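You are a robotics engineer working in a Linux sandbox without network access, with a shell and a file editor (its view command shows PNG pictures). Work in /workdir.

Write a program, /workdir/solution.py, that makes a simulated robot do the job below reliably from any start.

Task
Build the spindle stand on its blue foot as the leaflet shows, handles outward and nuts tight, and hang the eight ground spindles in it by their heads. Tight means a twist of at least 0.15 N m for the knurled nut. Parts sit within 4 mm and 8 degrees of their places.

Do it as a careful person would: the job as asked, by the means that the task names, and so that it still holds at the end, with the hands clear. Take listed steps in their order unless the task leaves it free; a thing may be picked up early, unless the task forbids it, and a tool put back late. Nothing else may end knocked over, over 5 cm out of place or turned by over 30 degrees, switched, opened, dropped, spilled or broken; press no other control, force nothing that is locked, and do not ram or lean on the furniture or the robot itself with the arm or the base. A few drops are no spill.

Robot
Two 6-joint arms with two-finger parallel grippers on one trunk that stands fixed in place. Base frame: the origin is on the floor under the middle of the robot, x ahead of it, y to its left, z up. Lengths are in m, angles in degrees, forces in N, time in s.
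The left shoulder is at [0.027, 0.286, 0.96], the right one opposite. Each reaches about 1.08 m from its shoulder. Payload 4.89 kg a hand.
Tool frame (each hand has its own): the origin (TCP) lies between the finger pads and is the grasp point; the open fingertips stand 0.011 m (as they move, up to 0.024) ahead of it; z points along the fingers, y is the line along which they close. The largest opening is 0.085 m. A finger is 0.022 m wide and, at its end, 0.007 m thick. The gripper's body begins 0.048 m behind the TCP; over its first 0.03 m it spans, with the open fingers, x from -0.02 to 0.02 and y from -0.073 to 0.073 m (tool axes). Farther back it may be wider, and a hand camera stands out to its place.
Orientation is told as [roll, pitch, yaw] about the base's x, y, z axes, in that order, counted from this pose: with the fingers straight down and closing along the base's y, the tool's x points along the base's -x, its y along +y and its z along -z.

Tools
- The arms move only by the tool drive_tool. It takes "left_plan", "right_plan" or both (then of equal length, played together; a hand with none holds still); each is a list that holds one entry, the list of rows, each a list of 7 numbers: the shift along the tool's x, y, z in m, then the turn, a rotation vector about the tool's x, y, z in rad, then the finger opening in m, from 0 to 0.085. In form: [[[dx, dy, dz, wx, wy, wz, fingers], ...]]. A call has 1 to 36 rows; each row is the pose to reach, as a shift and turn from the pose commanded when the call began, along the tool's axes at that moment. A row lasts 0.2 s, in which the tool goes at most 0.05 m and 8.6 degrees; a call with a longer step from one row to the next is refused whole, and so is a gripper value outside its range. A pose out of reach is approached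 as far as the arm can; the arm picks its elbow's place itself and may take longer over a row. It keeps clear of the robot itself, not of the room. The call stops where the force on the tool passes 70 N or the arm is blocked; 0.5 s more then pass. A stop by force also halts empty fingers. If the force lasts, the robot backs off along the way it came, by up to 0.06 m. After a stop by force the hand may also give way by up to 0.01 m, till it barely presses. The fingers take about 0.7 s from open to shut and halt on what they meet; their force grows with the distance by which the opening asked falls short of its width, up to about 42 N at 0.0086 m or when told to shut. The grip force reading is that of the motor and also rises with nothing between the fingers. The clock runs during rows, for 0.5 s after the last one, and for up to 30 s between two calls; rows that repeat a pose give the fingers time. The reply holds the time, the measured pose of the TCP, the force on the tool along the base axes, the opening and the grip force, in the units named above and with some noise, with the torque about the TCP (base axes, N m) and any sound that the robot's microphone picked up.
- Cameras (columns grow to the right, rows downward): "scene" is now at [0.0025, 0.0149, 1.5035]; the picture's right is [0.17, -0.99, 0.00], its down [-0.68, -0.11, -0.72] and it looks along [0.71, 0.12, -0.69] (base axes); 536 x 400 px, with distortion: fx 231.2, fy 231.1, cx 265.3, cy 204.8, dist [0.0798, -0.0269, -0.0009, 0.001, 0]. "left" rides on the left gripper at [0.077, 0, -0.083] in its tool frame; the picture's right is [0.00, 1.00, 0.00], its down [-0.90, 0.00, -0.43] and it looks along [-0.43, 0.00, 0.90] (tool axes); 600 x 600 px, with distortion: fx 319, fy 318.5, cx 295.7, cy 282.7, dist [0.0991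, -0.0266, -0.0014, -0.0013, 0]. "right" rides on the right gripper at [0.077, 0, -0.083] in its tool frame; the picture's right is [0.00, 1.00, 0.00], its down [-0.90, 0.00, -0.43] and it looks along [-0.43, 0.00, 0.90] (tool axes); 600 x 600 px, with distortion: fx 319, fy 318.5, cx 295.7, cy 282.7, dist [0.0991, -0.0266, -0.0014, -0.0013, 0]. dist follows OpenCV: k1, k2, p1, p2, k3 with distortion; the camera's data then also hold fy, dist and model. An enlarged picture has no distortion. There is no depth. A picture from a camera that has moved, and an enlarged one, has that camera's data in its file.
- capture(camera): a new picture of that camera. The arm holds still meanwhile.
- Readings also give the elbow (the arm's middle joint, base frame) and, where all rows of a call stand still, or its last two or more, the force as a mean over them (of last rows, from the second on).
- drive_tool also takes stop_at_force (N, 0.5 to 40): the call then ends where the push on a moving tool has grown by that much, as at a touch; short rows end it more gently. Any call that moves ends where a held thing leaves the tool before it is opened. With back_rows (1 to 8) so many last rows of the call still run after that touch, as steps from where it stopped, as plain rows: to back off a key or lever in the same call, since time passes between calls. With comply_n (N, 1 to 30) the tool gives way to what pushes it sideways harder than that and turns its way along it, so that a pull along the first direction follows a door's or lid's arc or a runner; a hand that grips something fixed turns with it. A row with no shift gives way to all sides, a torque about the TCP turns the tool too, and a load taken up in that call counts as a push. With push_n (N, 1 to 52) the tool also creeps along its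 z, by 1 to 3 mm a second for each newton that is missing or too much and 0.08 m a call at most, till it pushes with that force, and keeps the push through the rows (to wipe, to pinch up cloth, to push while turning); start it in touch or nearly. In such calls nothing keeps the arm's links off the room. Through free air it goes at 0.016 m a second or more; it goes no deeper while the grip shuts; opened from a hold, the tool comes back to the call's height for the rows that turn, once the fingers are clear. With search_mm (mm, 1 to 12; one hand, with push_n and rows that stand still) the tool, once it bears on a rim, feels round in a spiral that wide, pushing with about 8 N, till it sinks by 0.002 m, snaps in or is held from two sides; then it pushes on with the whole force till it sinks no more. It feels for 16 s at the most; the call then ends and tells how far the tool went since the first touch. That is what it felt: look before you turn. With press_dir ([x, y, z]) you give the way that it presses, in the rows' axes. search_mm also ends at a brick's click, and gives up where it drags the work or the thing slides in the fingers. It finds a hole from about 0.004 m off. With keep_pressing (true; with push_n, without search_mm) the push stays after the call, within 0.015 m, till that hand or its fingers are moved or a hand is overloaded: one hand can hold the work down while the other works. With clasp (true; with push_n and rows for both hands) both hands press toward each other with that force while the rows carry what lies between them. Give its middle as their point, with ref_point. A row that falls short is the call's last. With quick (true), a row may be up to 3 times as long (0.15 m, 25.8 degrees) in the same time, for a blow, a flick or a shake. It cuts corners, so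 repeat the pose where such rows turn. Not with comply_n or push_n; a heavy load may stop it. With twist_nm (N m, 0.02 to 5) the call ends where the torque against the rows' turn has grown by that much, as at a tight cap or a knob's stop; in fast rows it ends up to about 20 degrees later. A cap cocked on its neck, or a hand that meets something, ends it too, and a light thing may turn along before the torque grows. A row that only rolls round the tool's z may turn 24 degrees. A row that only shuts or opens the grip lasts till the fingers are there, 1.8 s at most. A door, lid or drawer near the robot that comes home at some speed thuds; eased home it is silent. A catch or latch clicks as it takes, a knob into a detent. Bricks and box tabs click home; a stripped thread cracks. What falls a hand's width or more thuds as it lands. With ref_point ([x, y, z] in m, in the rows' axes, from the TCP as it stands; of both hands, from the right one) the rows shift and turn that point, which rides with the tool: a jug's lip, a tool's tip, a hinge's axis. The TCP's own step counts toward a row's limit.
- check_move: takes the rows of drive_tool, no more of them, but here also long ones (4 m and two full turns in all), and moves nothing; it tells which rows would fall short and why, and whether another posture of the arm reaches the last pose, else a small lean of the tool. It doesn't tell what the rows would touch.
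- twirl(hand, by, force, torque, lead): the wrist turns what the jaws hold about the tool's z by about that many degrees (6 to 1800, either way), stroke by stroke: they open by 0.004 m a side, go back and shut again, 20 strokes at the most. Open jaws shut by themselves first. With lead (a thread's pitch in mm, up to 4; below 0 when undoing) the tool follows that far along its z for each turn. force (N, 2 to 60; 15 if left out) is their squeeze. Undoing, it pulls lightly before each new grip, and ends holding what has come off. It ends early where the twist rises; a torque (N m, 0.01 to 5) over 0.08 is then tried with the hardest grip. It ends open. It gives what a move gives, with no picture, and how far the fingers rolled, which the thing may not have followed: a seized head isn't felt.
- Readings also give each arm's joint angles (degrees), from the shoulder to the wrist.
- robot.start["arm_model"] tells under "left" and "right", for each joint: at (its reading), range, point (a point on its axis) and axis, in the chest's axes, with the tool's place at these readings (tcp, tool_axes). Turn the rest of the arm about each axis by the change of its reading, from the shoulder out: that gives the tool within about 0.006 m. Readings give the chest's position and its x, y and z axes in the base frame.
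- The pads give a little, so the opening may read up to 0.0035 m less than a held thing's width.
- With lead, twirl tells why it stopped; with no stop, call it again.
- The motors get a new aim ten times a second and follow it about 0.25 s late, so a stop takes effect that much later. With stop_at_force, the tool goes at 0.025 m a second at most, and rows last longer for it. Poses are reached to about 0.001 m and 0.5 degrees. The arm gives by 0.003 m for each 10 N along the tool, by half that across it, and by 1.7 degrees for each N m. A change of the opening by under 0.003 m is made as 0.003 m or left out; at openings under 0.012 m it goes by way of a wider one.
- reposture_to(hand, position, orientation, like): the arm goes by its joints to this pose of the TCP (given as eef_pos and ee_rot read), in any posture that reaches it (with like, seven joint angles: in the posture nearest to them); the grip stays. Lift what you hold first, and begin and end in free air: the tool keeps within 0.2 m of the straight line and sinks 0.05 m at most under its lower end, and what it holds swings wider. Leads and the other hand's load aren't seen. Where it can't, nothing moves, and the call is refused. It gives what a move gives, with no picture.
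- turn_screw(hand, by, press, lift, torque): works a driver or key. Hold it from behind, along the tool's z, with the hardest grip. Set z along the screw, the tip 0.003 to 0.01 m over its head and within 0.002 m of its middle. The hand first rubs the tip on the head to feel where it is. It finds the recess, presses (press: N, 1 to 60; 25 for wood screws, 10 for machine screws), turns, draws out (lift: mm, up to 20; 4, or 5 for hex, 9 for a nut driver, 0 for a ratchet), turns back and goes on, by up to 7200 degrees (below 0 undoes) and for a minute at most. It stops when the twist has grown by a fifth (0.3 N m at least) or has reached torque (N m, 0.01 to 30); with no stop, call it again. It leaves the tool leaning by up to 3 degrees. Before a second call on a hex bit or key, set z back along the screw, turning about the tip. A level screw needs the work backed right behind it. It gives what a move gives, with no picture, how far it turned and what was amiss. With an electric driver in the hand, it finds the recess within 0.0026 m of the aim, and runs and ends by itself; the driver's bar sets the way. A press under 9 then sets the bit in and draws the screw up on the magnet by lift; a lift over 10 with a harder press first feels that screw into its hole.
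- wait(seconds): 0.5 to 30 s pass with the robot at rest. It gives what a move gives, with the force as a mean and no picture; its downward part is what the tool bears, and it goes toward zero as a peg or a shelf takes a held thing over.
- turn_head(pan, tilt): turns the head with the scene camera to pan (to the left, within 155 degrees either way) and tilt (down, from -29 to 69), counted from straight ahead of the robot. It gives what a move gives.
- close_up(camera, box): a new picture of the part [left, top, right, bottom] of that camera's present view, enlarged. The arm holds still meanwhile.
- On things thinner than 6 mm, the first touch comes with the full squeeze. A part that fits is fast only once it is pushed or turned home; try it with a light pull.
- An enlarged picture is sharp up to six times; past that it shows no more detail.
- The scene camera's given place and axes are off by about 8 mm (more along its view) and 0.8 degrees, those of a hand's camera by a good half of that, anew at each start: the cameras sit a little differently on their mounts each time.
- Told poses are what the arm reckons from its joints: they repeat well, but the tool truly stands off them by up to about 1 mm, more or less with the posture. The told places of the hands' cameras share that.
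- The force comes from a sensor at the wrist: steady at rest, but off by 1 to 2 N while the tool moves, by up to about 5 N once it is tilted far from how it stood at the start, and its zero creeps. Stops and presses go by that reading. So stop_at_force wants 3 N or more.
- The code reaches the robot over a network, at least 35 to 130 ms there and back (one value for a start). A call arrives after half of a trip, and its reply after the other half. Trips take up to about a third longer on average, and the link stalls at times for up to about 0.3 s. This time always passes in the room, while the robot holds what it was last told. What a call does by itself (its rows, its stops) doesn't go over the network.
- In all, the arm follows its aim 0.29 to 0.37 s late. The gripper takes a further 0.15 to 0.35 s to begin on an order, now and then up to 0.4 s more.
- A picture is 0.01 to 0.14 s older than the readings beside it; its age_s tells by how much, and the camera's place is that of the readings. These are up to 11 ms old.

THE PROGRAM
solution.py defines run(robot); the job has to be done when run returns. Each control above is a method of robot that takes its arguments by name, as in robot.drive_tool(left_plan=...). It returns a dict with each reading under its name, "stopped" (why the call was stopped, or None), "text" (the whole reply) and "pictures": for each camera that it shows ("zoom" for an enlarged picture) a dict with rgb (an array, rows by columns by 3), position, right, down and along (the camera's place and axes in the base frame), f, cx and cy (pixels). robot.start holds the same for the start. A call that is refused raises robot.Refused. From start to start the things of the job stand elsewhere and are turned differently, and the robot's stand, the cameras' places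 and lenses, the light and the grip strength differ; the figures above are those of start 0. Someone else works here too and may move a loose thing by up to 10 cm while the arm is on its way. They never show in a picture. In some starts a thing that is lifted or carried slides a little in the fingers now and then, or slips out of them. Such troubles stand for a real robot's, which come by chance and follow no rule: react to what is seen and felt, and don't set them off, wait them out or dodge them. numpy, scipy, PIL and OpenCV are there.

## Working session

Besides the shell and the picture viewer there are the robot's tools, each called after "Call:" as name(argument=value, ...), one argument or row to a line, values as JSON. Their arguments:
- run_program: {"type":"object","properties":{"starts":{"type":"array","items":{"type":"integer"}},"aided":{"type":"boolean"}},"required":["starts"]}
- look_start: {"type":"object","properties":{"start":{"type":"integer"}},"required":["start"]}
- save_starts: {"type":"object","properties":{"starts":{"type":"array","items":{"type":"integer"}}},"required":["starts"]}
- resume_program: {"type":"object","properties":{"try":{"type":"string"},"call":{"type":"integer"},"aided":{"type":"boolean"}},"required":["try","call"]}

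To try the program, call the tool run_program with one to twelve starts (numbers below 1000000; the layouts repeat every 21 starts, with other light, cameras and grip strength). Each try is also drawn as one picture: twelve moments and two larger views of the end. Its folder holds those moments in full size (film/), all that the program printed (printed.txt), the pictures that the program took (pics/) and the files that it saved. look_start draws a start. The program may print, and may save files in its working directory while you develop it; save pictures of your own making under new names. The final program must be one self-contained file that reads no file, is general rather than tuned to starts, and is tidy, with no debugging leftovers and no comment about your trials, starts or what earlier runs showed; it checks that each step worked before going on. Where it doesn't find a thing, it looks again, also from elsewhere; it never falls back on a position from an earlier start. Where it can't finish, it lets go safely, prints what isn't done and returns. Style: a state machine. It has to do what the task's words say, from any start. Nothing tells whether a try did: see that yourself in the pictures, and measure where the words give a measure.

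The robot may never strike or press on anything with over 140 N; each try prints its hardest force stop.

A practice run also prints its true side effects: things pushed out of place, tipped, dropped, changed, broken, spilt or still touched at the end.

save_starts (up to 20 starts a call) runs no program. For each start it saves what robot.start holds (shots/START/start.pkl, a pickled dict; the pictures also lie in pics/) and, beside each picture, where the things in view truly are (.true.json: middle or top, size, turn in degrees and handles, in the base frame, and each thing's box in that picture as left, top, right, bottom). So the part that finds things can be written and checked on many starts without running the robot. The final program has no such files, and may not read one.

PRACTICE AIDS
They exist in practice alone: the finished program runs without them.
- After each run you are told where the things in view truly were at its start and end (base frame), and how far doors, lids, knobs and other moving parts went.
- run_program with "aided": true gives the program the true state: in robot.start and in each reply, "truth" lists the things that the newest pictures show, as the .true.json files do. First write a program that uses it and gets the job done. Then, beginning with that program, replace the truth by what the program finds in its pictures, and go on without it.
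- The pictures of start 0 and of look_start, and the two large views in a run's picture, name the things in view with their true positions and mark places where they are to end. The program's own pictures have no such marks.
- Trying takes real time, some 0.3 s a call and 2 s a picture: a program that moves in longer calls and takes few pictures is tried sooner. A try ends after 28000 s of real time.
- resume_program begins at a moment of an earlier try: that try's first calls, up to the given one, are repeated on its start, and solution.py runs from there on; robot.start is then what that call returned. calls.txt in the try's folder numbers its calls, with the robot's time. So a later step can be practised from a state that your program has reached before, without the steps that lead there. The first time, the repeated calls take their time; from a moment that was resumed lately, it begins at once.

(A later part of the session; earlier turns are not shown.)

```bash
cd /workdir && cat src/50_bench.py src/55_hands.py src/60_foot.py
```

```text
# ---------------------------------------------------------------- the workplace

TRAVEL = 0.25
TABLE_TINTS = (0.02, -0.2)
PARKED = {"left": Pose([0.52, 0.48, 1.1], tool_axes()), "right": Pose([0.48, -0.42, 1.08], tool_axes())}


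def distances(points, boxes):
    """How far each point is from the nearest of some boxes, each a pose and half sizes."""
    least = np.full(np.shape(points)[:-1], np.inf)
    for box, half in boxes:
        outside = np.maximum(np.abs(box.inverse()(points)) - half, 0)
        least = np.minimum(least, np.sqrt((outside * outside).sum(-1)))
    return least


def room(poses, width, boxes):
    """For each pose of a hand, its least distance from the boxes."""
    centres, radii = hand_balls(width)
    return (distances(np.array([pose(centres) for pose in poses]), boxes) - radii).min(1)


class Bench:
    """What is known of the workplace, and ways to look at it and to move about in it."""

    def __init__(self, robot):
        self.link = Link(robot)
        self.left, self.right = Arm(self.link, "left"), Arm(self.link, "right")
        self.stand = self.rack = None
        self.standing_legs, self.loose_nuts = [], []
        self.legs_in, self.handles_on, self.nuts_on, self.nuts_tight, self.spindles_in = [], [], [], [], []
        self.plate_on = False

    @property
    def top(self):
        return self.left.top

    # -- room

    def tall_things(self):
        leg = (0.007, 0.007, LEG_LENGTH / 2)
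        boxes = [(pose @ Pose(Z * LEG_LENGTH / 2), leg) for pose in self.standing_legs]
        if self.rack is not None:
            boxes.append((self.rack @ Pose([0.29, 0.0, 0.1]), (0.05, 0.18, 0.12)))
        if self.stand is not None:
            boxes += [(self.stand @ Pose(corner - 0.015 * Z), (0.012, 0.012, 0.015)) for corner in CORNERS]
            boxes += [(self.stand @ Pose(CORNERS[k] + 0.05 * Z), leg) for k in self.legs_in]
            if self.plate_on:
                boxes.append((self.stand @ Pose(0.117 * Z), (0.108, 0.064, 0.018)))
            boxes += [(self.stand @ Pose([0.12 * end, 0, 0.111]), (0.013, 0.034, 0.005)) for end in self.handles_on]
        return boxes

    def all_things(self, arm):
        """The tall things and the low ones, at the heights at which this arm sees them."""
        front = 0.42 if self.rack is None else self.rack.p[0] - 0.2
        boxes = self.tall_things() + [(Pose([front + 0.5, 0, arm.top - 0.1]), (0.5, 2.0, 0.1))]
        if self.stand is not None:
            boxes.append((Pose(at_height(self.stand.p, arm.top), self.stand.R), (0.125, 0.08, 0.014)))
        if self.rack is not None:
            rack = Pose(at_height(self.rack.p, arm.top + BOARD_HEIGHT), self.rack.R)
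            boxes += [(rack @ Pose([x, y, 0]), (a, b, height)) for x, y, a, b, height in RACK_RELIEF]
            boxes.append((rack @ Pose([0.053, 0, -BOARD_HEIGHT]), (0.153, 0.134, BOARD_HEIGHT)))
        return boxes

    def other(self, arm):
        return self.right if arm is self.left else self.left

    def allows(self, arm, *poses):
        """Whether the arm reaches these poses with its links clear of everything."""
        for pose in poses:
            q = arm.posture(pose)
            if q is None or distances(arm.links(q), self.all_things(arm)).min() < LINK_RADIUS + 0.01:
                return False
        return True

    def gaps(self, arm, postures):
        """For each posture, how far the arm and its load are from all things and from the other arm."""
        centres, radii = arm.balls(postures)
        (others,), their_radii = self.other(arm).balls([self.other(arm).joints])
        apart = [(cdist(own, others) - their_radii).min(1) for own in centres]
        return (np.minimum(distances(centres, self.all_things(arm)), apart) - radii).min(1)

    def climb(self, arm, q, height):
        """Postures from q up to a height, drawing back where the reach or the room needs it."""
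        way, gap = [q], self.gaps(arm, [q])[0]
        while len(way) < 30:
            pose = arm.forward(way[-1])[0]
            if pose.p[2] >= height:
                break
            back, out = unit(level(arm.base - pose.p)), -pose.R[:, 2]
            for direction in (Z, Z + 0.5 * back, Z + 1.2 * back, Z + out, out):
                q = arm.solve(pose.shifted(0.02 * unit(direction)), way[-1])
                if q is not None and arm.strain(q) <= arm.strain(way[-1]):
                    wider = self.gaps(arm, [q])[0]
                    if wider >= min(gap, 0.02) - 0.002:
                        way, gap = way + [q], wider
                        break
            else:
                break
        return way

    def route(self, arm, start, end):
        """Three runs of postures from one posture to another: up, across by the joints, and down."""
        for height in self.top + TRAVEL + np.arange(0, 0.21, 0.05):
            up, down = self.climb(arm, start, height), self.climb(arm, end, height)[::-1]
            count = int(np.degrees(np.abs(down[0] - up[-1]) * [2, 2, 2, 1, 1, 0.7]).max()) + 2
            across = np.linspace(up[-1], down[0], count)
            gaps = self.gaps(arm, [*across[::3], across[-1]])
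            if gaps.min() >= max(min(0.03, gaps[0] - 0.003, gaps[-1] - 0.003), 0.012):
                return up, across, down
        raise Setback(f"there is no free way for the {arm.side} arm")

    def go(self, arm, goal, opening=None, step=ROW_SHIFT):
        """Travel to a pose through free air."""
        if opening is not None:
            arm.opening = opening
        if norm(level(goal.p - arm.pose.p)) < 0.03 and turn_between(goal, arm.pose) < 10:
            return arm.move(goal, step)
        start, end = arm.solve(arm.pose, arm.joints), arm.posture(goal)
        if end is None:
            raise Setback(f"the {arm.side} arm cannot reach its goal")
        rows = []
        for run in self.route(arm, arm.joints if start is None else start, end):
            if len(run) > 1:
                rows += rows[-1:] + thinned([arm.forward(q)[0] for q in run], step)
        arm.fly(rows[:-1] + [goal])

    def park(self, arm):
        if norm(arm.pose.p - PARKED[arm.side].p) > 0.02:
            self.go(arm, PARKED[arm.side])

    def call_up(self, arm):
        """Make way for one arm by parking the other."""
        self.park(self.other(arm))
        return arm

    def clear(self, arm, keep_hold=False):
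        """Let go, unless told to keep hold, and rise straight up out of the work."""
        if arm.opening == 0 and not keep_hold:
            arm.grip(min(arm.width + 0.012, FULL_OPEN))
        if arm.pose.R[2, 2] > -0.6 and not keep_hold:
            arm.shift(-0.04 * arm.pose.R[:, 2], stop_at_force=15)
        way = self.climb(arm, arm.joints, self.top + TRAVEL)
        if len(way) > 1:
            told = arm.forward(way[0])[0].inverse() @ arm.pose
            arm.play([arm.forward(q)[0] @ told for q in way[1:]], stop_at_force=20)

    def stand_aside(self, arm):
        """Take a part in the left hand up and out of the other hand's view of the stand."""
        here = arm.pose
        self.go(arm, Pose([min(here.p[0], 0.64), self.stand.p[1] + 0.28, self.top + TRAVEL + 0.06], here.R), step=0.03)

    def put_down(self, arm):
        """Lower what the hand still holds onto the bench beside the stand, and let go."""
        if arm.opening == 0 and arm.width > 0.003:
            self.clear(arm, keep_hold=True)
            spot = self.stand.p + [0.02, 0.27, 0] if arm is self.left else self.rack([0, -0.22, 0])
            self.go(arm, Pose(at_height(spot, self.top + TRAVEL), arm.pose.R))
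            arm.shift(-TRAVEL * Z, stop_at_force=6)
            arm.grip(arm.width + 0.015)

    def vantage(self, arm, target, distance, lean=0, turn=0, roll=0):
        """A free pose within reach from which the arm's camera sees the target, or None."""
        for farther, more in product((1.0, 1.2, 1.45), range(0, 61, 10)):
            axes = tool_axes(arm.bearing(target) + turn, min(lean + more, 60), roll)
            pose = viewpoint(target, distance * farther, axes)
            if room([pose], FULL_OPEN, self.all_things(arm))[0] > 0.025 and self.allows(arm, pose):
                return pose
        return None

    def visit(self, arm, target, distance, opening=FULL_OPEN, **how):
        """Take the arm's camera to where it sees a place."""
        pose = self.vantage(arm, target, distance, **how)
        if pose is None:
            raise Setback(f"the {arm.side} camera cannot get a view of the place")
        self.go(arm, pose, 0 if arm.opening == 0 else opening)

    def view(self, arm, target, distance, **how):
        self.visit(arm, target, distance, **how)
        return arm.look()

    def views(self, arm, target, distance):
        """Pictures of a place from one side after another, for as long as they are asked for."""
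        for lean, turn, farther in ((0, 0, 1.0), (25, 30, 1.15), (25, -30, 1.15)):
            if self.vantage(arm, target, distance * farther, lean, turn) is not None:
                yield self.view(arm, target, distance * farther, lean=lean, turn=turn)

    def without_stand(self, view):
        """The picture, with the stand's upper part left out."""
        view.hide(self.stand(box_corners(0.142, 0.072, PLATE_TOP - 0.012, STUD_TIP + 0.008)))
        return view

    # -- the stand

    def foot_in(self, view, near, half):
        """The foot's pose as one picture shows it, or None."""
        centre = at_height(near, self.top + 0.012)
        pose, score = find_flat([view], is_blue, FOOT_BOXES, centre, half, 0.004, np.arange(-180, 0, 3), 0.02)
        if score < 0.4:
            return None
        yaw = pose.yaw if self.stand is None else self.stand.yaw + wrap(pose.yaw - self.stand.yaw, 180)
        pose = scan([view], foot_outline, Pose(at_height(pose.p, self.top + FOOT_HEIGHT), about(Z, yaw)), 0.012, 3, 0.018)
        pose, share = follow([view], foot_with(self.legs_in), pose, 0, 0, leeway(0.004, 0.004, 0.006, 1, 1, 2))
        note("foot", pose.p, pose.yaw, score, share)
        return pose if share > 0.45 else None

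    def balance(self, arm, view, foot):
        """Take a camera's colour cast from the bare table round the foot."""
        plan = Plan(at_height(foot.p, self.top), 0.2, 0.004)
        colours, seen = plan.colours(view)
        beyond = (np.abs(foot.inverse()(plan.points))[..., :2] - [0.125, 0.08]).max(-1)
        red, blue, _ = tints(colours[seen & (beyond > 0.012) & (beyond < 0.035)])
        if len(red) > 100:
            cast = np.clip([np.median(red), np.median(blue)] - np.array(TABLE_TINTS), -0.12, 0.12)
            arm.gains = arm.gains * np.exp([-cast[0], 0, -cast[1]])

    def find_foot(self):
        """Look for the foot all over the bench."""
        for place in ([0.76, 0.17], [0.72, 0.4], [0.72, -0.05]):
            target = np.array([*place, self.top])
            for view in self.views(self.left, target, 0.42):
                foot = self.foot_in(view, target, 0.45)
                if foot is not None:
                    self.stand = Pose(at_height(foot.p, self.top + FOOT_HEIGHT), about(Z, foot.yaw))
                    return
        raise Setback("the foot was not found")

    def calibrate(self, arm):
        """Find how the arm's camera truly sits on it, from views of the foot; returns the foot's pose."""
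        arm.mount, views, poses = np.zeros(6), [], []
        for lean, turn, roll in ((0, 0, 90), (0, 0, 0), (0, 0, -90), (35, -25, -30), (45, 0, 0), (35, 25, 30)):
            if self.vantage(arm, self.stand.p, 0.25, lean, turn, roll) is None:
                continue
            view = self.view(arm, self.stand.p, 0.25, lean=lean, turn=turn, roll=roll)
            foot = self.foot_in(view, self.stand.p, 0.3)
            if foot is not None:
                views.append(view)
                poses.append(foot)
        if len(views) < 4:
            raise Setback("too few pictures showed the foot")
        mount, foot, misfit = calibrate(views, poses, foot_with([]))
        note("calibrated", arm.side, len(views), mount[:3] * 1e3, np.degrees(mount[3:]), foot.p, foot.yaw, misfit)
        if misfit > 0.0009:
            raise Setback("the foot did not stay in one place")
        self.balance(arm, views[1], foot)
        arm.mount, arm.top = mount, foot.p[2] - FOOT_HEIGHT
        return Pose(foot.p, about(Z, foot.yaw))

    def follow_plate(self, view, reach=0.006):
        """Measure the stand again by the plate that lies on it."""
        guess = self.stand @ Pose(PLATE_TOP * Z)
        plate, share = follow([view], plate_with(self.handles_on, self.spindles_in), guess, reach, 1, leeway(0.002, 0.002, yaw=0.4))
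        note("stand by plate", (plate.p - guess.p) * 1e3, plate.yaw - guess.yaw, share)
        if share < 0.4:
            raise Setback("the stand is no longer where it was")
        self.stand = plate @ Pose(-PLATE_TOP * Z)

    # -- the rack

    def find_rack(self):
        """Look for the board that holds the legs and the spindles."""
        target = np.array([self.stand.p[0] - 0.02, self.stand.p[1] - 0.3, self.top + BOARD_HEIGHT])
        for view in self.views(self.right, target, 0.4):
            rack, score = find_flat([view], is_wood, RACK_BOARD, target, 0.36, 0.004, np.arange(-24, 25, 2), 0.02)
            note("rack", rack.p, rack.yaw, score)
            if score > 0.45:
                self.rack = rack
                return
        raise Setback("the rack was not found")

    def follow_rack(self, view):
        """Measure the rack again with the right camera; returns whether the picture bore it out."""
        guess = Pose(at_height(self.rack.p, self.right.top + BOARD_HEIGHT), self.rack.R)
        rack, share = follow([view], block_shape, guess, 0.012, 2, leeway(0.002, 0.002, yaw=1))
        note("rack by block", (rack.p - guess.p) * 1e3, rack.yaw - guess.yaw, share)
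        if share > 0.5:
            self.rack = rack
        return share > 0.5


# ---------------------------------------------------------------- taking hold


def sight(view, shape, pose, kept, name, reach=0.005):
    """Measure a part again just before it is taken; it may have shifted, but not along `kept`."""
    start = Pose(pose.p, rotation(swing(Z, kept)))
    inner = start.inverse() @ pose
    moved, share = follow([view], lambda eye: shape(inner.inverse()(eye)).placed(inner), start, reach, 0,
                          leeway(0.002, 0.002))
    note(name, "close", (moved.p - pose.p) * 1e3, share)
    if share < 0.5:
        raise Setback(f"the {name} is no longer where it was")
    return moved @ inner


def take(arm, grasp, approach, width, slack=0.002):
    """Close in along the fingers, feeling for obstacles, and grip a thing of a known width."""
    opening, ahead = arm.opening, grasp.R[:, 2]
    arm.settle(grasp.shifted(-approach * ahead), along=ahead)
    for _ in range(3):
        stopped = arm.shift(grasp.p - arm.pose.p, stop_at_force=6)
        if not stopped or norm(grasp.p - arm.pose.p) < slack:
            break
        note("met", (grasp.p - arm.pose.p) * 1e3, arm.force)
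        arm.shift(-0.004 * ahead)
    else:
        arm.shift(-approach * ahead)
        raise Setback("the fingers met something")
    if abs(arm.grip(0) - width) > 0.003:
        note("width", arm.width)
        arm.grip(opening)
        arm.shift(-approach * ahead)
        raise Setback("the fingers did not close on the part")


def holds(arm, width):
    return arm.opening == 0 and abs(arm.width - width) < 0.003


def check_hold(arm, width, name):
    if not holds(arm, width):
        raise Setback(f"the {name} has left the hand")


# ---------------------------------------------------------------- step 1: the foot


def plate_hold(stand):
    """Where the left hand will have to be to set the plate on a stand at this pose."""
    return Pose(stand([0, -0.05, PLATE_TOP]), tool_axes(stand.yaw + 90, 90, 90))


def in_reach(bench, stand):
    """Whether the left hand can do all the steps on a stand at this pose."""
    places = [*(CORNERS + 0.2 * Z), *(HOLES + 0.29 * Z)]
    above = [Pose(stand(place), tool_axes(stand.yaw + 90)) for place in places]
    return abs(wrap(stand.yaw + 90)) < 25 and bench.left.reaches(plate_hold(stand), *above)


def place_for_foot(bench, views):
    """A free spot to turn the foot on, and the pose between the boards in which to build on it."""
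    def taken(rgb):
        red, blue, _ = tints(rgb)
        return is_wood(rgb) | is_green(rgb) | is_yellow(rgb) | ((blue > 0.1) & (red > -0.15))

    plan = Plan(at_height(bench.rack([0, 0.3, 0]), bench.top + BOARD_HEIGHT), 0.32, 0.004)
    under_foot = (np.abs(bench.stand.inverse()(plan.points))[..., :2] < [0.135, 0.09]).all(-1)
    filled = ((plan.votes(views, taken) > 0) & ~under_foot).astype(np.uint8)
    filled = cv2.morphologyEx(filled, cv2.MORPH_OPEN, np.ones((3, 3), np.uint8))
    free = cv2.distanceTransform(1 - filled, cv2.DIST_L2, 5) * plan.cell
    ahead = plan.points[..., 0] - bench.rack.p[0]
    aside = plan.points[..., 1] - plan.points[..., 1].mean()
    worth = np.minimum(free, 0.17) - 0.3 * np.abs(ahead) - 0.05 * np.abs(aside)
    pivot = plan.points.reshape(-1, 3)[worth.argmax()]
    for forward, yaw in product(np.arange(0.02, 0.1, 0.01), (-90, -82)):
        x = min(bench.rack.p[0] - 0.02, 0.72) + forward
        row = np.abs(plan.points[:, 0, 0] - x).argmin()
        y = plan.points[row, (np.minimum(free[row], 0.18) - 0.3 * np.abs(plan.points[row, :, 1] - pivot[1])).argmax(), 1]
        goal = Pose([x, y, bench.stand.p[2]], about(Z, yaw))
        if in_reach(bench, goal.shifted(-0.012 * X)):
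            return at_height(pivot, goal.p[2]), goal
    raise Setback("there is no place for the foot within reach")


def slide_foot(bench, pivot, goal):
    """Take the foot by a socket and walk it to the goal, turning it on the way at `pivot`.

    The fingers cannot twist it against its friction outright, so it is kept gliding to and fro
    along the line from the socket to its middle, which takes no twist.
    """
    arm, foot = bench.left, bench.stand
    turn = wrap(goal.yaw - foot.yaw, 180)
    if abs(turn) < 20:
        pivot = (foot.p + goal.p) / 2
    stations = [(foot.p, 0.0), (pivot, 0.0), (pivot, turn), (goal.p, turn)]
    way = []
    for (p, a), (q, b) in zip(stations, stations[1:]):
        steps = int(np.ceil(max(norm(q - p) / 0.007, abs(b - a) / 4, 1)))
        way += [Pose(p + (q - p) * t, about(Z, foot.yaw + a + (b - a) * t)) for t in np.arange(1, steps + 1) / steps]

    def merit(hold):
        poses = [pose @ hold for pose in [foot] + way[::-max(len(way) // 5, 1)]]
        postures = [arm.posture(pose) for pose in poses + [poses[0].shifted(0.08 * Z)]]
        if any(q is None for q in postures) or np.ptp([q[5] for q in postures]) > np.pi:
            return -np.inf
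        gap = room([pose.shifted(0.03 * Z) for pose in poses], 0.05, bench.tall_things()).min()
        return min(gap, 0.03) - 0.004 * abs(postures[0][5]) - 0.02 * norm(poses[0].p - arm.base)

    holds = [Pose(corner + 0.004 * Z, tool_axes(head)) for corner in CORNERS for head in (0, 90, 180, 270)]
    hold = max(holds, key=merit)
    if merit(hold) == -np.inf:
        raise Setback("the foot is out of reach")
    bench.go(arm, (foot @ hold).shifted(0.035 * Z), 0.05)
    socket = foot @ Pose(level(hold.p))
    seen, share = follow([arm.look()], socket_shape, socket, 0.006, 0, leeway(0.003, 0.003))
    if share < 0.5:
        raise Setback("the foot is no longer where it was")
    take(arm, (foot @ hold).shifted(seen.p - socket.p), 0.035, 0.024)
    held = foot.inverse() @ arm.pose
    strokes = [pose @ Pose(0.011 * (-1) ** k * unit(level(held.p))) for k, pose in enumerate(way)] + way[-1:]
    stopped = arm.play([pose @ held for pose in strokes for _ in range(2)])
    note("slid", arm.width, arm.reading("wrist_torque"))
    bench.stand = arm.pose @ held.inverse()
    arm.grip(0.05)
    arm.shift(0.06 * Z)
    if stopped:
        raise Setback("the foot stuck")


def measure_foot(bench):
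    """Look at the bare foot again; keeps its pose with x to the robot's right."""
    for view in bench.views(bench.left, bench.stand.p, 0.27):
        foot = bench.foot_in(view, bench.stand.p, 0.3)
        if foot is not None:
            foot = refine([view], foot_with([]), Pose(at_height(foot.p, bench.top + FOOT_HEIGHT), about(Z, foot.yaw)),
                          leeway(0.003, 0.003, yaw=2))
            bench.stand = Pose(foot.p, about(Z, wrap(foot.yaw + 90, 180) - 90))
            return
    raise Setback("the foot was lost from view")
```

```bash
cd /workdir && cat src/62_legs.py src/64_plate.py src/66_handles.py
```

```text
# ---------------------------------------------------------------- step 2: the legs


def leg_end(eye):
    """A leg's lower end: its outline and the lower edges of the faces that are turned to the eye."""
    faces = [out for out in (X, -X, Y, -Y) if eye @ out > 0.02]
    runs = [0.005 * np.cross(Z, out) for out in faces]
    return joined([bar_outline(eye, 0.006, 0.001, 0.02, 12),
                   *(segment(0.0057 * out - run, 0.0057 * out + run, out - Z, 10, -1) for out, run in zip(faces, runs))])


def held_leg(eye):
    return joined([leg_end(eye), leg_shape(eye)])


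def leg_slide(view, leg):
    """How far a leg has slid down: to where the plain face that it turns to the camera ends."""
    face = max((X, -X, Y, -Y), key=lambda out: out @ leg.inverse()(view.pose.p))
    run = np.arange(0.03, -0.09, -0.001)
    strip = 0.006 * face + run[:, None, None] * Z + np.linspace(-0.004, 0.004, 5)[None, :, None] * np.cross(Z, face)
    colours = sample(view.smooth(1), view.project(leg(strip)))
    change = contrast(colours[:-4], colours[4:], 0, colours[:10].mean()).mean(1)
    first = int(np.argmax(change > 0.07))
    return -run[first + change[first:first + 3].argmax() + 2]


def leg_in_hand(view, leg):
    """Measure the leg in the fingers, which may have slid down in them."""
    slide = leg_slide(view, leg)
    if abs(slide) > 0.004:
        leg = leg @ Pose(-slide * Z)
    leg = refine([view], held_leg, leg, leeway(0.001, 0.001, 0.002, 1, 1), (0.003, 0.002, 0.001))
    note("leg in hand", slide * 1e3, leg.tilt, agreement([view], leg_end, leg))
    return leg


def find_legs(bench):
    """Find the legs that stand in the rack, with the left camera."""
    for view in bench.views(bench.left, bench.rack([0.02, 0, 0.06]), 0.33):
        guess = Pose(at_height(bench.rack.p, bench.top + BOARD_HEIGHT), bench.rack.R)
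        rack, share = follow([view], rack_shape, guess, 0.018, 3, leeway(0.002, 0.002, yaw=1))
        found = [(rack @ slot, agreement([view], leg_shape, rack @ slot, 0.001)) for slot in LEG_SLOTS]
        note("legs", rack.p, rack.yaw, share, [round(float(share), 2) for pose, share in found])
        if share > 0.35:
            bench.rack = rack
            bench.standing_legs = [pose for pose, share in found if share > 0.65]
            if len(bench.standing_legs) + len(bench.legs_in) >= len(CORNERS):
                return
    if not bench.standing_legs:
        raise Setback("no leg was found")


def leg_grasp(bench, leg):
    """A grasp on a standing leg, with the hand leaning no more than its reach needs."""
    for lean, height, head in product(range(40, 66, 5), (0.07, 0.085, 0.1), (0, -90)):
        axes = tool_axes(leg.yaw + head, lean)
        grasp = Pose(leg(height * Z) - 0.008 * axes[:, 2], axes)
        before = grasp.shifted(-0.045 * axes[:, 2])
        lowest = grasp.shifted(-0.006 * Z)
        if (bench.allows(bench.left, grasp, grasp.shifted(0.04 * Z))
                and room([lowest, before], 0.035, bench.all_things(bench.left)).min() > 0.008
                and lowest(CAMERA)[2] > bench.stand.p[2] + 0.034):
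            return grasp
    raise Setback("the leg is out of reach")


def fetch_leg(bench):
    """Take the nearest leg from the rack; returns its pose in the hand."""
    arm = bench.left
    leg = bench.standing_legs.pop(0)
    grasp = leg_grasp(bench, leg)
    bench.go(arm, grasp.shifted(-0.045 * grasp.R[:, 2]), 0.035)
    seen, share = follow([arm.look()], leg_shape, leg, 0, 0, leeway(0.0005, 0.001))
    note("leg", (seen.p - leg.p) * 1e3, share)
    if share < 0.4:
        raise Setback("the leg is no longer where it was")
    take(arm, grasp.shifted(seen.p - leg.p), 0.04, LEG_SIDE)
    held = arm.pose.inverse() @ seen
    arm.load = held(rod_points(LEG_LENGTH))
    arm.shift(0.04 * Z, step=0.01)
    return held


def seat_leg(bench, held, corner):
    """Put the leg in the hand into a socket."""
    arm = bench.left
    socket = bench.stand @ Pose(CORNERS[corner])

    def hand_over(height):
        """The hand's pose that puts the leg upright, square with the socket and this high over it."""
        poses = [socket @ Pose(height * Z, about(Z, turn)) @ held.inverse() for turn in (0, 90, 180, 270)]
        return max(poses, key=lambda pose: pose.R[0, 2])

    def depth():
        return (socket.p - (arm.pose @ held).p)[2]

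    bench.go(arm, hand_over(0.07))
    check_hold(arm, LEG_SIDE, "leg")
    held = arm.pose.inverse() @ leg_in_hand(arm.look(), arm.pose @ held)
    arm.move(hand_over(0.025), step=0.02)
    check_hold(arm, LEG_SIDE, "leg")
    view = arm.look()
    socket, share = follow([view], socket_shape, socket, 0.005, 0, leeway(0.002, 0.002))
    note("hover", (socket.p - bench.stand(CORNERS[corner])) * 1e3, share)
    if share < 0.5:
        raise Setback("the socket is no longer where it was")
    held = arm.pose.inverse() @ leg_in_hand(view, arm.pose @ held)
    for _ in range(6):
        arm.settle(hand_over(0.003), held.p, within=0.0003)
        touched = arm.shift(-0.013 * Z, step=0.003, stop_at_force=5)
        note("down", touched, ((arm.pose @ held).p - socket.p) * 1e3, arm.force)
        if not touched or depth() > 0.005:
            break
        view = arm.look_at([socket(0.014 * d) for d in (X, -X, Y, -Y)] + [socket(0.02 * Z)], 6)
        socket = refine([view], socket_shape, socket, leeway(0.0005, 0.0005))
        leg = Pose(at_height((arm.pose @ held).p, socket.p[2]), (arm.pose @ held).R)
        leg = scan([view], leg_end, leg, 0.009, step=0.0005)
        leg = refine([view], leg_end, leg, leeway(0.001, 0.001), (0.0008, 0.0005))
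        held = arm.pose.inverse() @ leg
        note("touch", (leg.p - socket.p) * 1e3, agreement([view], socket_shape, socket), agreement([view], leg_end, leg))
        if norm(leg.p - socket.p) < 0.001:
            arm.feel(8, 0.002)
            if depth() > 0.003:
                break
        arm.shift(0.004 * Z)
    else:
        raise Setback("the leg would not enter its socket")
    arm.shift(-(SOCKET_DEPTH + 0.005 - depth()) * Z, step=0.004, stop_at_force=10)
    if depth() < SOCKET_DEPTH - 0.004:
        arm.feel(20, 0.001)
    note("home", ((arm.pose @ held).p - socket.p) * 1e3, arm.force)
    arm.grip(0.035)
    arm.shift(-0.06 * arm.pose.R[:, 2])
    place = socket @ Pose(-SOCKET_DEPTH * Z)
    leg, share = follow([arm.look()], leg_shape, place, 0, 0, leeway(0.0005, 0.0005, 0.003, 0.5, 0.5))
    note("seated", (leg.p - place.p) * 1e3, leg.tilt, share)
    if share < 0.5 or norm(leg.p - place.p) > 0.003:
        raise Setback("the leg does not stand in its socket")


# ---------------------------------------------------------------- step 3: the plate

PLATE_RAILS = 0.032


def find_plate(bench):
    """The pose of the plate on its rails, with y pointing away from the robot."""
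    target = at_height(bench.stand([-0.33, 0.12, 0]), bench.top + PLATE_RAILS + PLATE_THICKNESS)
    for view in bench.views(bench.left, target, 0.36):
        plate, score = find_flat([view], is_yellow, PLATE_BOXES, target, 0.3, 0.004, np.arange(-180, 0, 3), 0.016)
        plate = scan([view], plate_shape, plate, 0.009, 3, 0.009)
        plate, share = follow([view], plate_shape, plate, 0, 0, leeway(0.002, 0.002, 0.003, 1, 1, 1))
        note("plate", score, plate.p, plate.yaw, plate.tilt, share)
        if score > 0.5 and share > 0.5:
            return plate
    raise Setback("the plate was not found")


def fetch_plate(bench):
    """Pinch the plate's near edge from a slant, and let it tip up into the fingers as they rise."""
    arm, plate = bench.left, find_plate(bench)
    slant, bite = np.radians(45), 0.018
    gap = (PLATE_THICKNESS + bite * np.sin(slant)) / np.cos(slant)
    opening = gap + 0.007
    edge = plate @ Pose([0, -0.064, -PLATE_THICKNESS])
    axes = tool_axes(90, 90 - np.degrees(slant), 90)
    forward, upward = axes[:, 2], np.cross(X, axes[:, 2])
    grasp = Pose((bite - fingertip_lead(opening)) * forward + (opening / 2 - 0.0015) * upward, axes)
    before = grasp.shifted([0, -0.034, 0.032])
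    bench.go(arm, edge @ before, opening)
    view = arm.look()
    seen, share = follow([view], plate_shape, plate, 0, 0, leeway(0.001, 0.001, 0.001, yaw=0.5))
    note("plate close", seen.p, seen.yaw, share)
    if share < 0.5:
        raise Setback("the plate is no longer where it was")
    edge = seen @ Pose([0, -0.064, -PLATE_THICKNESS])
    if arm.play([edge @ grasp.shifted([0, -0.014, 0.01]), edge @ grasp], stop_at_force=7):
        arm.move(edge @ before)
        raise Setback("the fingers met something")
    width = arm.grip(0)
    note("pinched", width, gap, arm.force, arm.reading("wrist_torque"))
    pivot, way = edge([0, 0.119, 0]), []
    for t in np.arange(1, 11) / 10:
        lifted = edge.turned(-edge.R[:, 0] * np.radians(25) * t, pivot)
        left = slant * (1 - t)
        gap = (PLATE_THICKNESS + bite * np.sin(left)) / np.cos(left)
        axes = tool_axes(90, 90 - np.degrees(left), 90)
        way.append(lifted @ Pose((bite - fingertip_lead(gap)) * axes[:, 2] + gap / 2 * np.cross(X, axes[:, 2]), axes))
    arm.play(way)
    note("tipped", arm.width, arm.force, arm.reading("wrist_torque"))
    held = way[-1].inverse() @ lifted @ Pose([0, 0.064, PLATE_THICKNESS])
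    arm.load = held(np.array(list(product(np.linspace(-0.105, 0.105, 7), (-0.06, 0.0, 0.06), (-0.003,)))))
    arm.shift(0.05 * Z, step=0.01)
    note("lifted", arm.width, arm.force, arm.reading("wrist_torque"))
    return held


def seat_plate(bench, held):
    """Lower the plate over the four studs, guided by the right camera."""
    arm, eye = bench.left, bench.right
    middle = bench.stand(PLATE_TOP * Z)
    views = [bench.view(eye, middle, 0.3, lean=20, turn=turn) for turn in (-10, 35)]
    stand, share = follow(views, foot_with(bench.legs_in), bench.stand, 0.006, 1, leeway(0.002, 0.002, 0.001, yaw=1))
    note("stand by right", stand.p, stand.yaw, share)
    if share < 0.5:
        raise Setback("the stand is no longer where it was")
    over = stand @ Pose((STUD_TIP + PLATE_THICKNESS + 0.008) * Z)
    bench.go(arm, over @ held.inverse(), step=0.025)
    for _ in range(6):
        check_hold(arm, PLATE_THICKNESS, "plate")
        view = eye.look()
        plate = scan([view], plate_shape, arm.pose @ held, 0.012, 4, 0.005)
        plate, share = follow([view], plate_shape, plate, 0, 0, leeway(0.002, 0.002, 0.003, 2, 2, 2))
        held = arm.pose.inverse() @ plate
        miss = max(norm(level(plate(corner) - over(corner))) for corner in CORNERS)
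        note("plate in hand", (plate.p - over.p) * 1e3, plate.yaw - over.yaw, plate.tilt, share, miss)
        if miss > 0.001 or plate.tilt > 0.7:
            arm.settle(over @ held.inverse(), held.p, within=0.0004)
            continue
        arm.shift(-0.041 * Z, step=0.005, stop_at_force=8)
        note("lowered", ((arm.pose @ held).p - stand.p) * 1e3, arm.force, arm.reading("wrist_torque"))
        if (arm.pose @ held).p[2] < stand.p[2] + STUD_TIP - 0.008:
            break
        arm.move(over @ held.inverse(), step=0.01)
    else:
        raise Setback("the plate would not go over the studs")
    arm.grip(0.03)
    arm.shift(-0.05 * arm.pose.R[:, 2])
    place = stand @ Pose(PLATE_TOP * Z)
    plate, share = follow([eye.look()], plate_shape, place, 0, 0, leeway(0.002, 0.002, 0.003, 2, 2, 2))
    note("plate seated", (plate.p - place.p) * 1e3, plate.tilt, share)
    if share < 0.45 or norm(plate.p - place.p) > 0.004 or plate.tilt > 2:
        raise Setback("the plate does not lie on the legs")


# ---------------------------------------------------------------- step 4: the handles


def handle_in(bench, view, near, half):
    """The rough pose of a handle that lies about in a picture, or None."""
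    centre = at_height(near, bench.top + BOARD_HEIGHT + 0.007)
    pose, score = find_flat([bench.without_stand(view)], is_green, HANDLE_BOXES, centre, half, 0.002,
                            np.arange(0, 360, 6), 0.008)
    note("handle", pose.p, pose.yaw, score)
    return pose.shifted(0.003 * Z) if score > 0.35 else None


def find_handle(bench):
    """Find a handle that is not on the stand, and measure it from two sides."""
    arm = bench.left
    for place in ([-0.33, 0.0, 0], [-0.5, 0.0, 0], [0.0, 0.0, 0]):
        target = at_height(bench.stand(place), bench.top)
        for view in bench.views(arm, target, 0.38):
            handle = handle_in(bench, view, target, 0.33)
            if handle is None:
                continue
            views = [bench.view(arm, handle.p, 0.27, lean=lean, turn=turn) for lean, turn in ((25, -40), (0, 0))]
            handle = handle_in(bench, views[-1], handle.p, 0.17)
            if handle is None:
                continue
            fits = []
            for roll, pitch in ((0, 0), (12, 0), (-12, 0), (0, 15), (0, -15)):
                guess = displaced(handle, leeway(roll=roll, pitch=pitch))
                guess = scan(views[::-1], handle_shape, guess, 0.006, 4, 0.009)
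                fits.append(follow(views, handle_shape, guess, 0, 0, leeway(0.003, 0.003, 0.003, 6, 8, 3)))
                note("  fit", fits[-1][0].p, fits[-1][0].yaw, fits[-1][0].tilt, fits[-1][1])
                if fits[-1][1] > 0.8:
                    break
            handle, share = max(fits, key=lambda fit: fit[1])
            if share > 0.55:
                return handle
    raise Setback("no handle was found")


def handle_place(stand, end):
    """The pose of the handle at one end (1 or -1) of the stand, its loop outward."""
    return stand @ Pose([0.095 * end, 0, HANDLE_TOP], about(Z, 90 - 90 * end))


def handle_grasp(bench, handle):
    """The plainest grasp on a handle's bar that has room and suits a free end of the stand.

    Returns the grasp, the opening for it, the handle's pose in the hand once the jaws
    have turned it square with them, and that end.
    """
    arm, ends = bench.left, [end for end in HANDLE_ENDS if end not in bench.handles_on]
    ways = product((90, -90), range(-45, 46, 15), (0, 0.02, -0.02), range(-14, 15, 7))
    for head, lean, aside, twist in sorted(ways, key=lambda way: abs(way[1]) / 20 + abs(way[2]) / 0.02 + abs(way[3]) / 6):
        axes = tool_axes(head, lean)
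        corner = fingertip_lead(BAR_WIDTH) * axes[:, 2] - 0.011 * abs(axes[2, 0]) * Z
        hold = Pose(aside * Y + (0.0015 - BAR_HEIGHT) * Z - corner, axes)
        grasp = handle @ hold.turned(np.radians(twist) * Z, aside * Y)
        opening = BAR_WIDTH + 0.011 + 0.022 * np.sin(np.radians(abs(twist)))
        way_in = [grasp.shifted(-back * grasp.R[:, 2]) for back in (0, 0.03, 0.06, 0.09)]
        if room(way_in, opening, bench.tall_things()).min() < 0.01 or not bench.allows(arm, *way_in[::3]):
            continue
        for end in ends:
            places = [(handle_place(bench.stand, end) @ hold).turned(np.radians(slack) * Z) for slack in (-3, 3)]
            if bench.allows(arm, *places, places[0].shifted(0.06 * Z)):
                note("handle grasp", head, lean, aside, twist, end)
                return grasp, opening, hold.inverse(), end
    raise Setback("there is no way to take hold of the handle")


def fetch_handle(bench):
    """Take a handle by its bar; returns its pose in the hand and the end of the stand that it is for."""
    arm, handle = bench.left, find_handle(bench)
    grasp, opening, held, end = handle_grasp(bench, handle)
    bench.go(arm, grasp.shifted(-0.03 * grasp.R[:, 2]), opening)
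    seen, share = follow([arm.look()], handle_shape, handle, 0, 0, leeway(0.001, 0.001, yaw=1))
    note("handle close", (seen.p - handle.p) * 1e3, share)
    if share < 0.4:
        raise Setback("the handle is no longer where it was")
    take(arm, seen @ handle.inverse() @ grasp, 0.03, BAR_WIDTH, slack=0.005)
    arm.load = held(np.array(list(product((0.0, 0.033), np.linspace(-0.058, 0.058, 5), (-0.005,)))))
    arm.shift(0.03 * unit(Z - arm.pose.R[:, 2]), step=0.01)
    return held, end


def seat_handle(bench, held, end):
    """Lower the handle in the hand over the two studs at one end of the stand."""
    arm = bench.left
    above = STUD_TIP - PLATE_TOP + 0.005

    def hand_over():
        return handle_place(bench.stand, end).shifted(above * Z) @ held.inverse()

    bench.go(arm, hand_over())
    for _ in range(4):
        check_hold(arm, BAR_WIDTH, "handle")
        view = arm.look()
        bench.follow_plate(view)
        handle, share = follow([view], handle_shape, arm.pose @ held, 0.006, 1, leeway(0.002, 0.002, 0.002, 3, 1, 1))
        note("handle in hand", (handle.p - (arm.pose @ held).p) * 1e3, handle.tilt, share)
        held = arm.pose.inverse() @ handle
        arm.settle(hand_over(), held.p, within=0.0004)
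        arm.shift(-(above + 0.003) * Z, step=0.005, stop_at_force=6)
        height = ((arm.pose @ held).p - handle_place(bench.stand, end).p)[2]
        note("lowered", ((arm.pose @ held).p - handle_place(bench.stand, end).p) * 1e3, arm.force, arm.reading("wrist_torque"))
        if height < 0.012:
            break
        arm.move(hand_over(), step=0.01)
    else:
        raise Setback("the handle would not go over the studs")
    arm.grip(0.03)
    arm.shift(0.05 * Z)
    place = handle_place(bench.stand, end)
    handle, share = follow([arm.look()], handle_shape, place, 0, 0, leeway(0.001, 0.001, 0.002, 2, 2, 1))
    note("handle seated", (handle.p - place.p) * 1e3, handle.tilt, share)
    if share < 0.4 or norm(handle.p - place.p) > 0.003:
        raise Setback("the handle does not lie on the plate")
```

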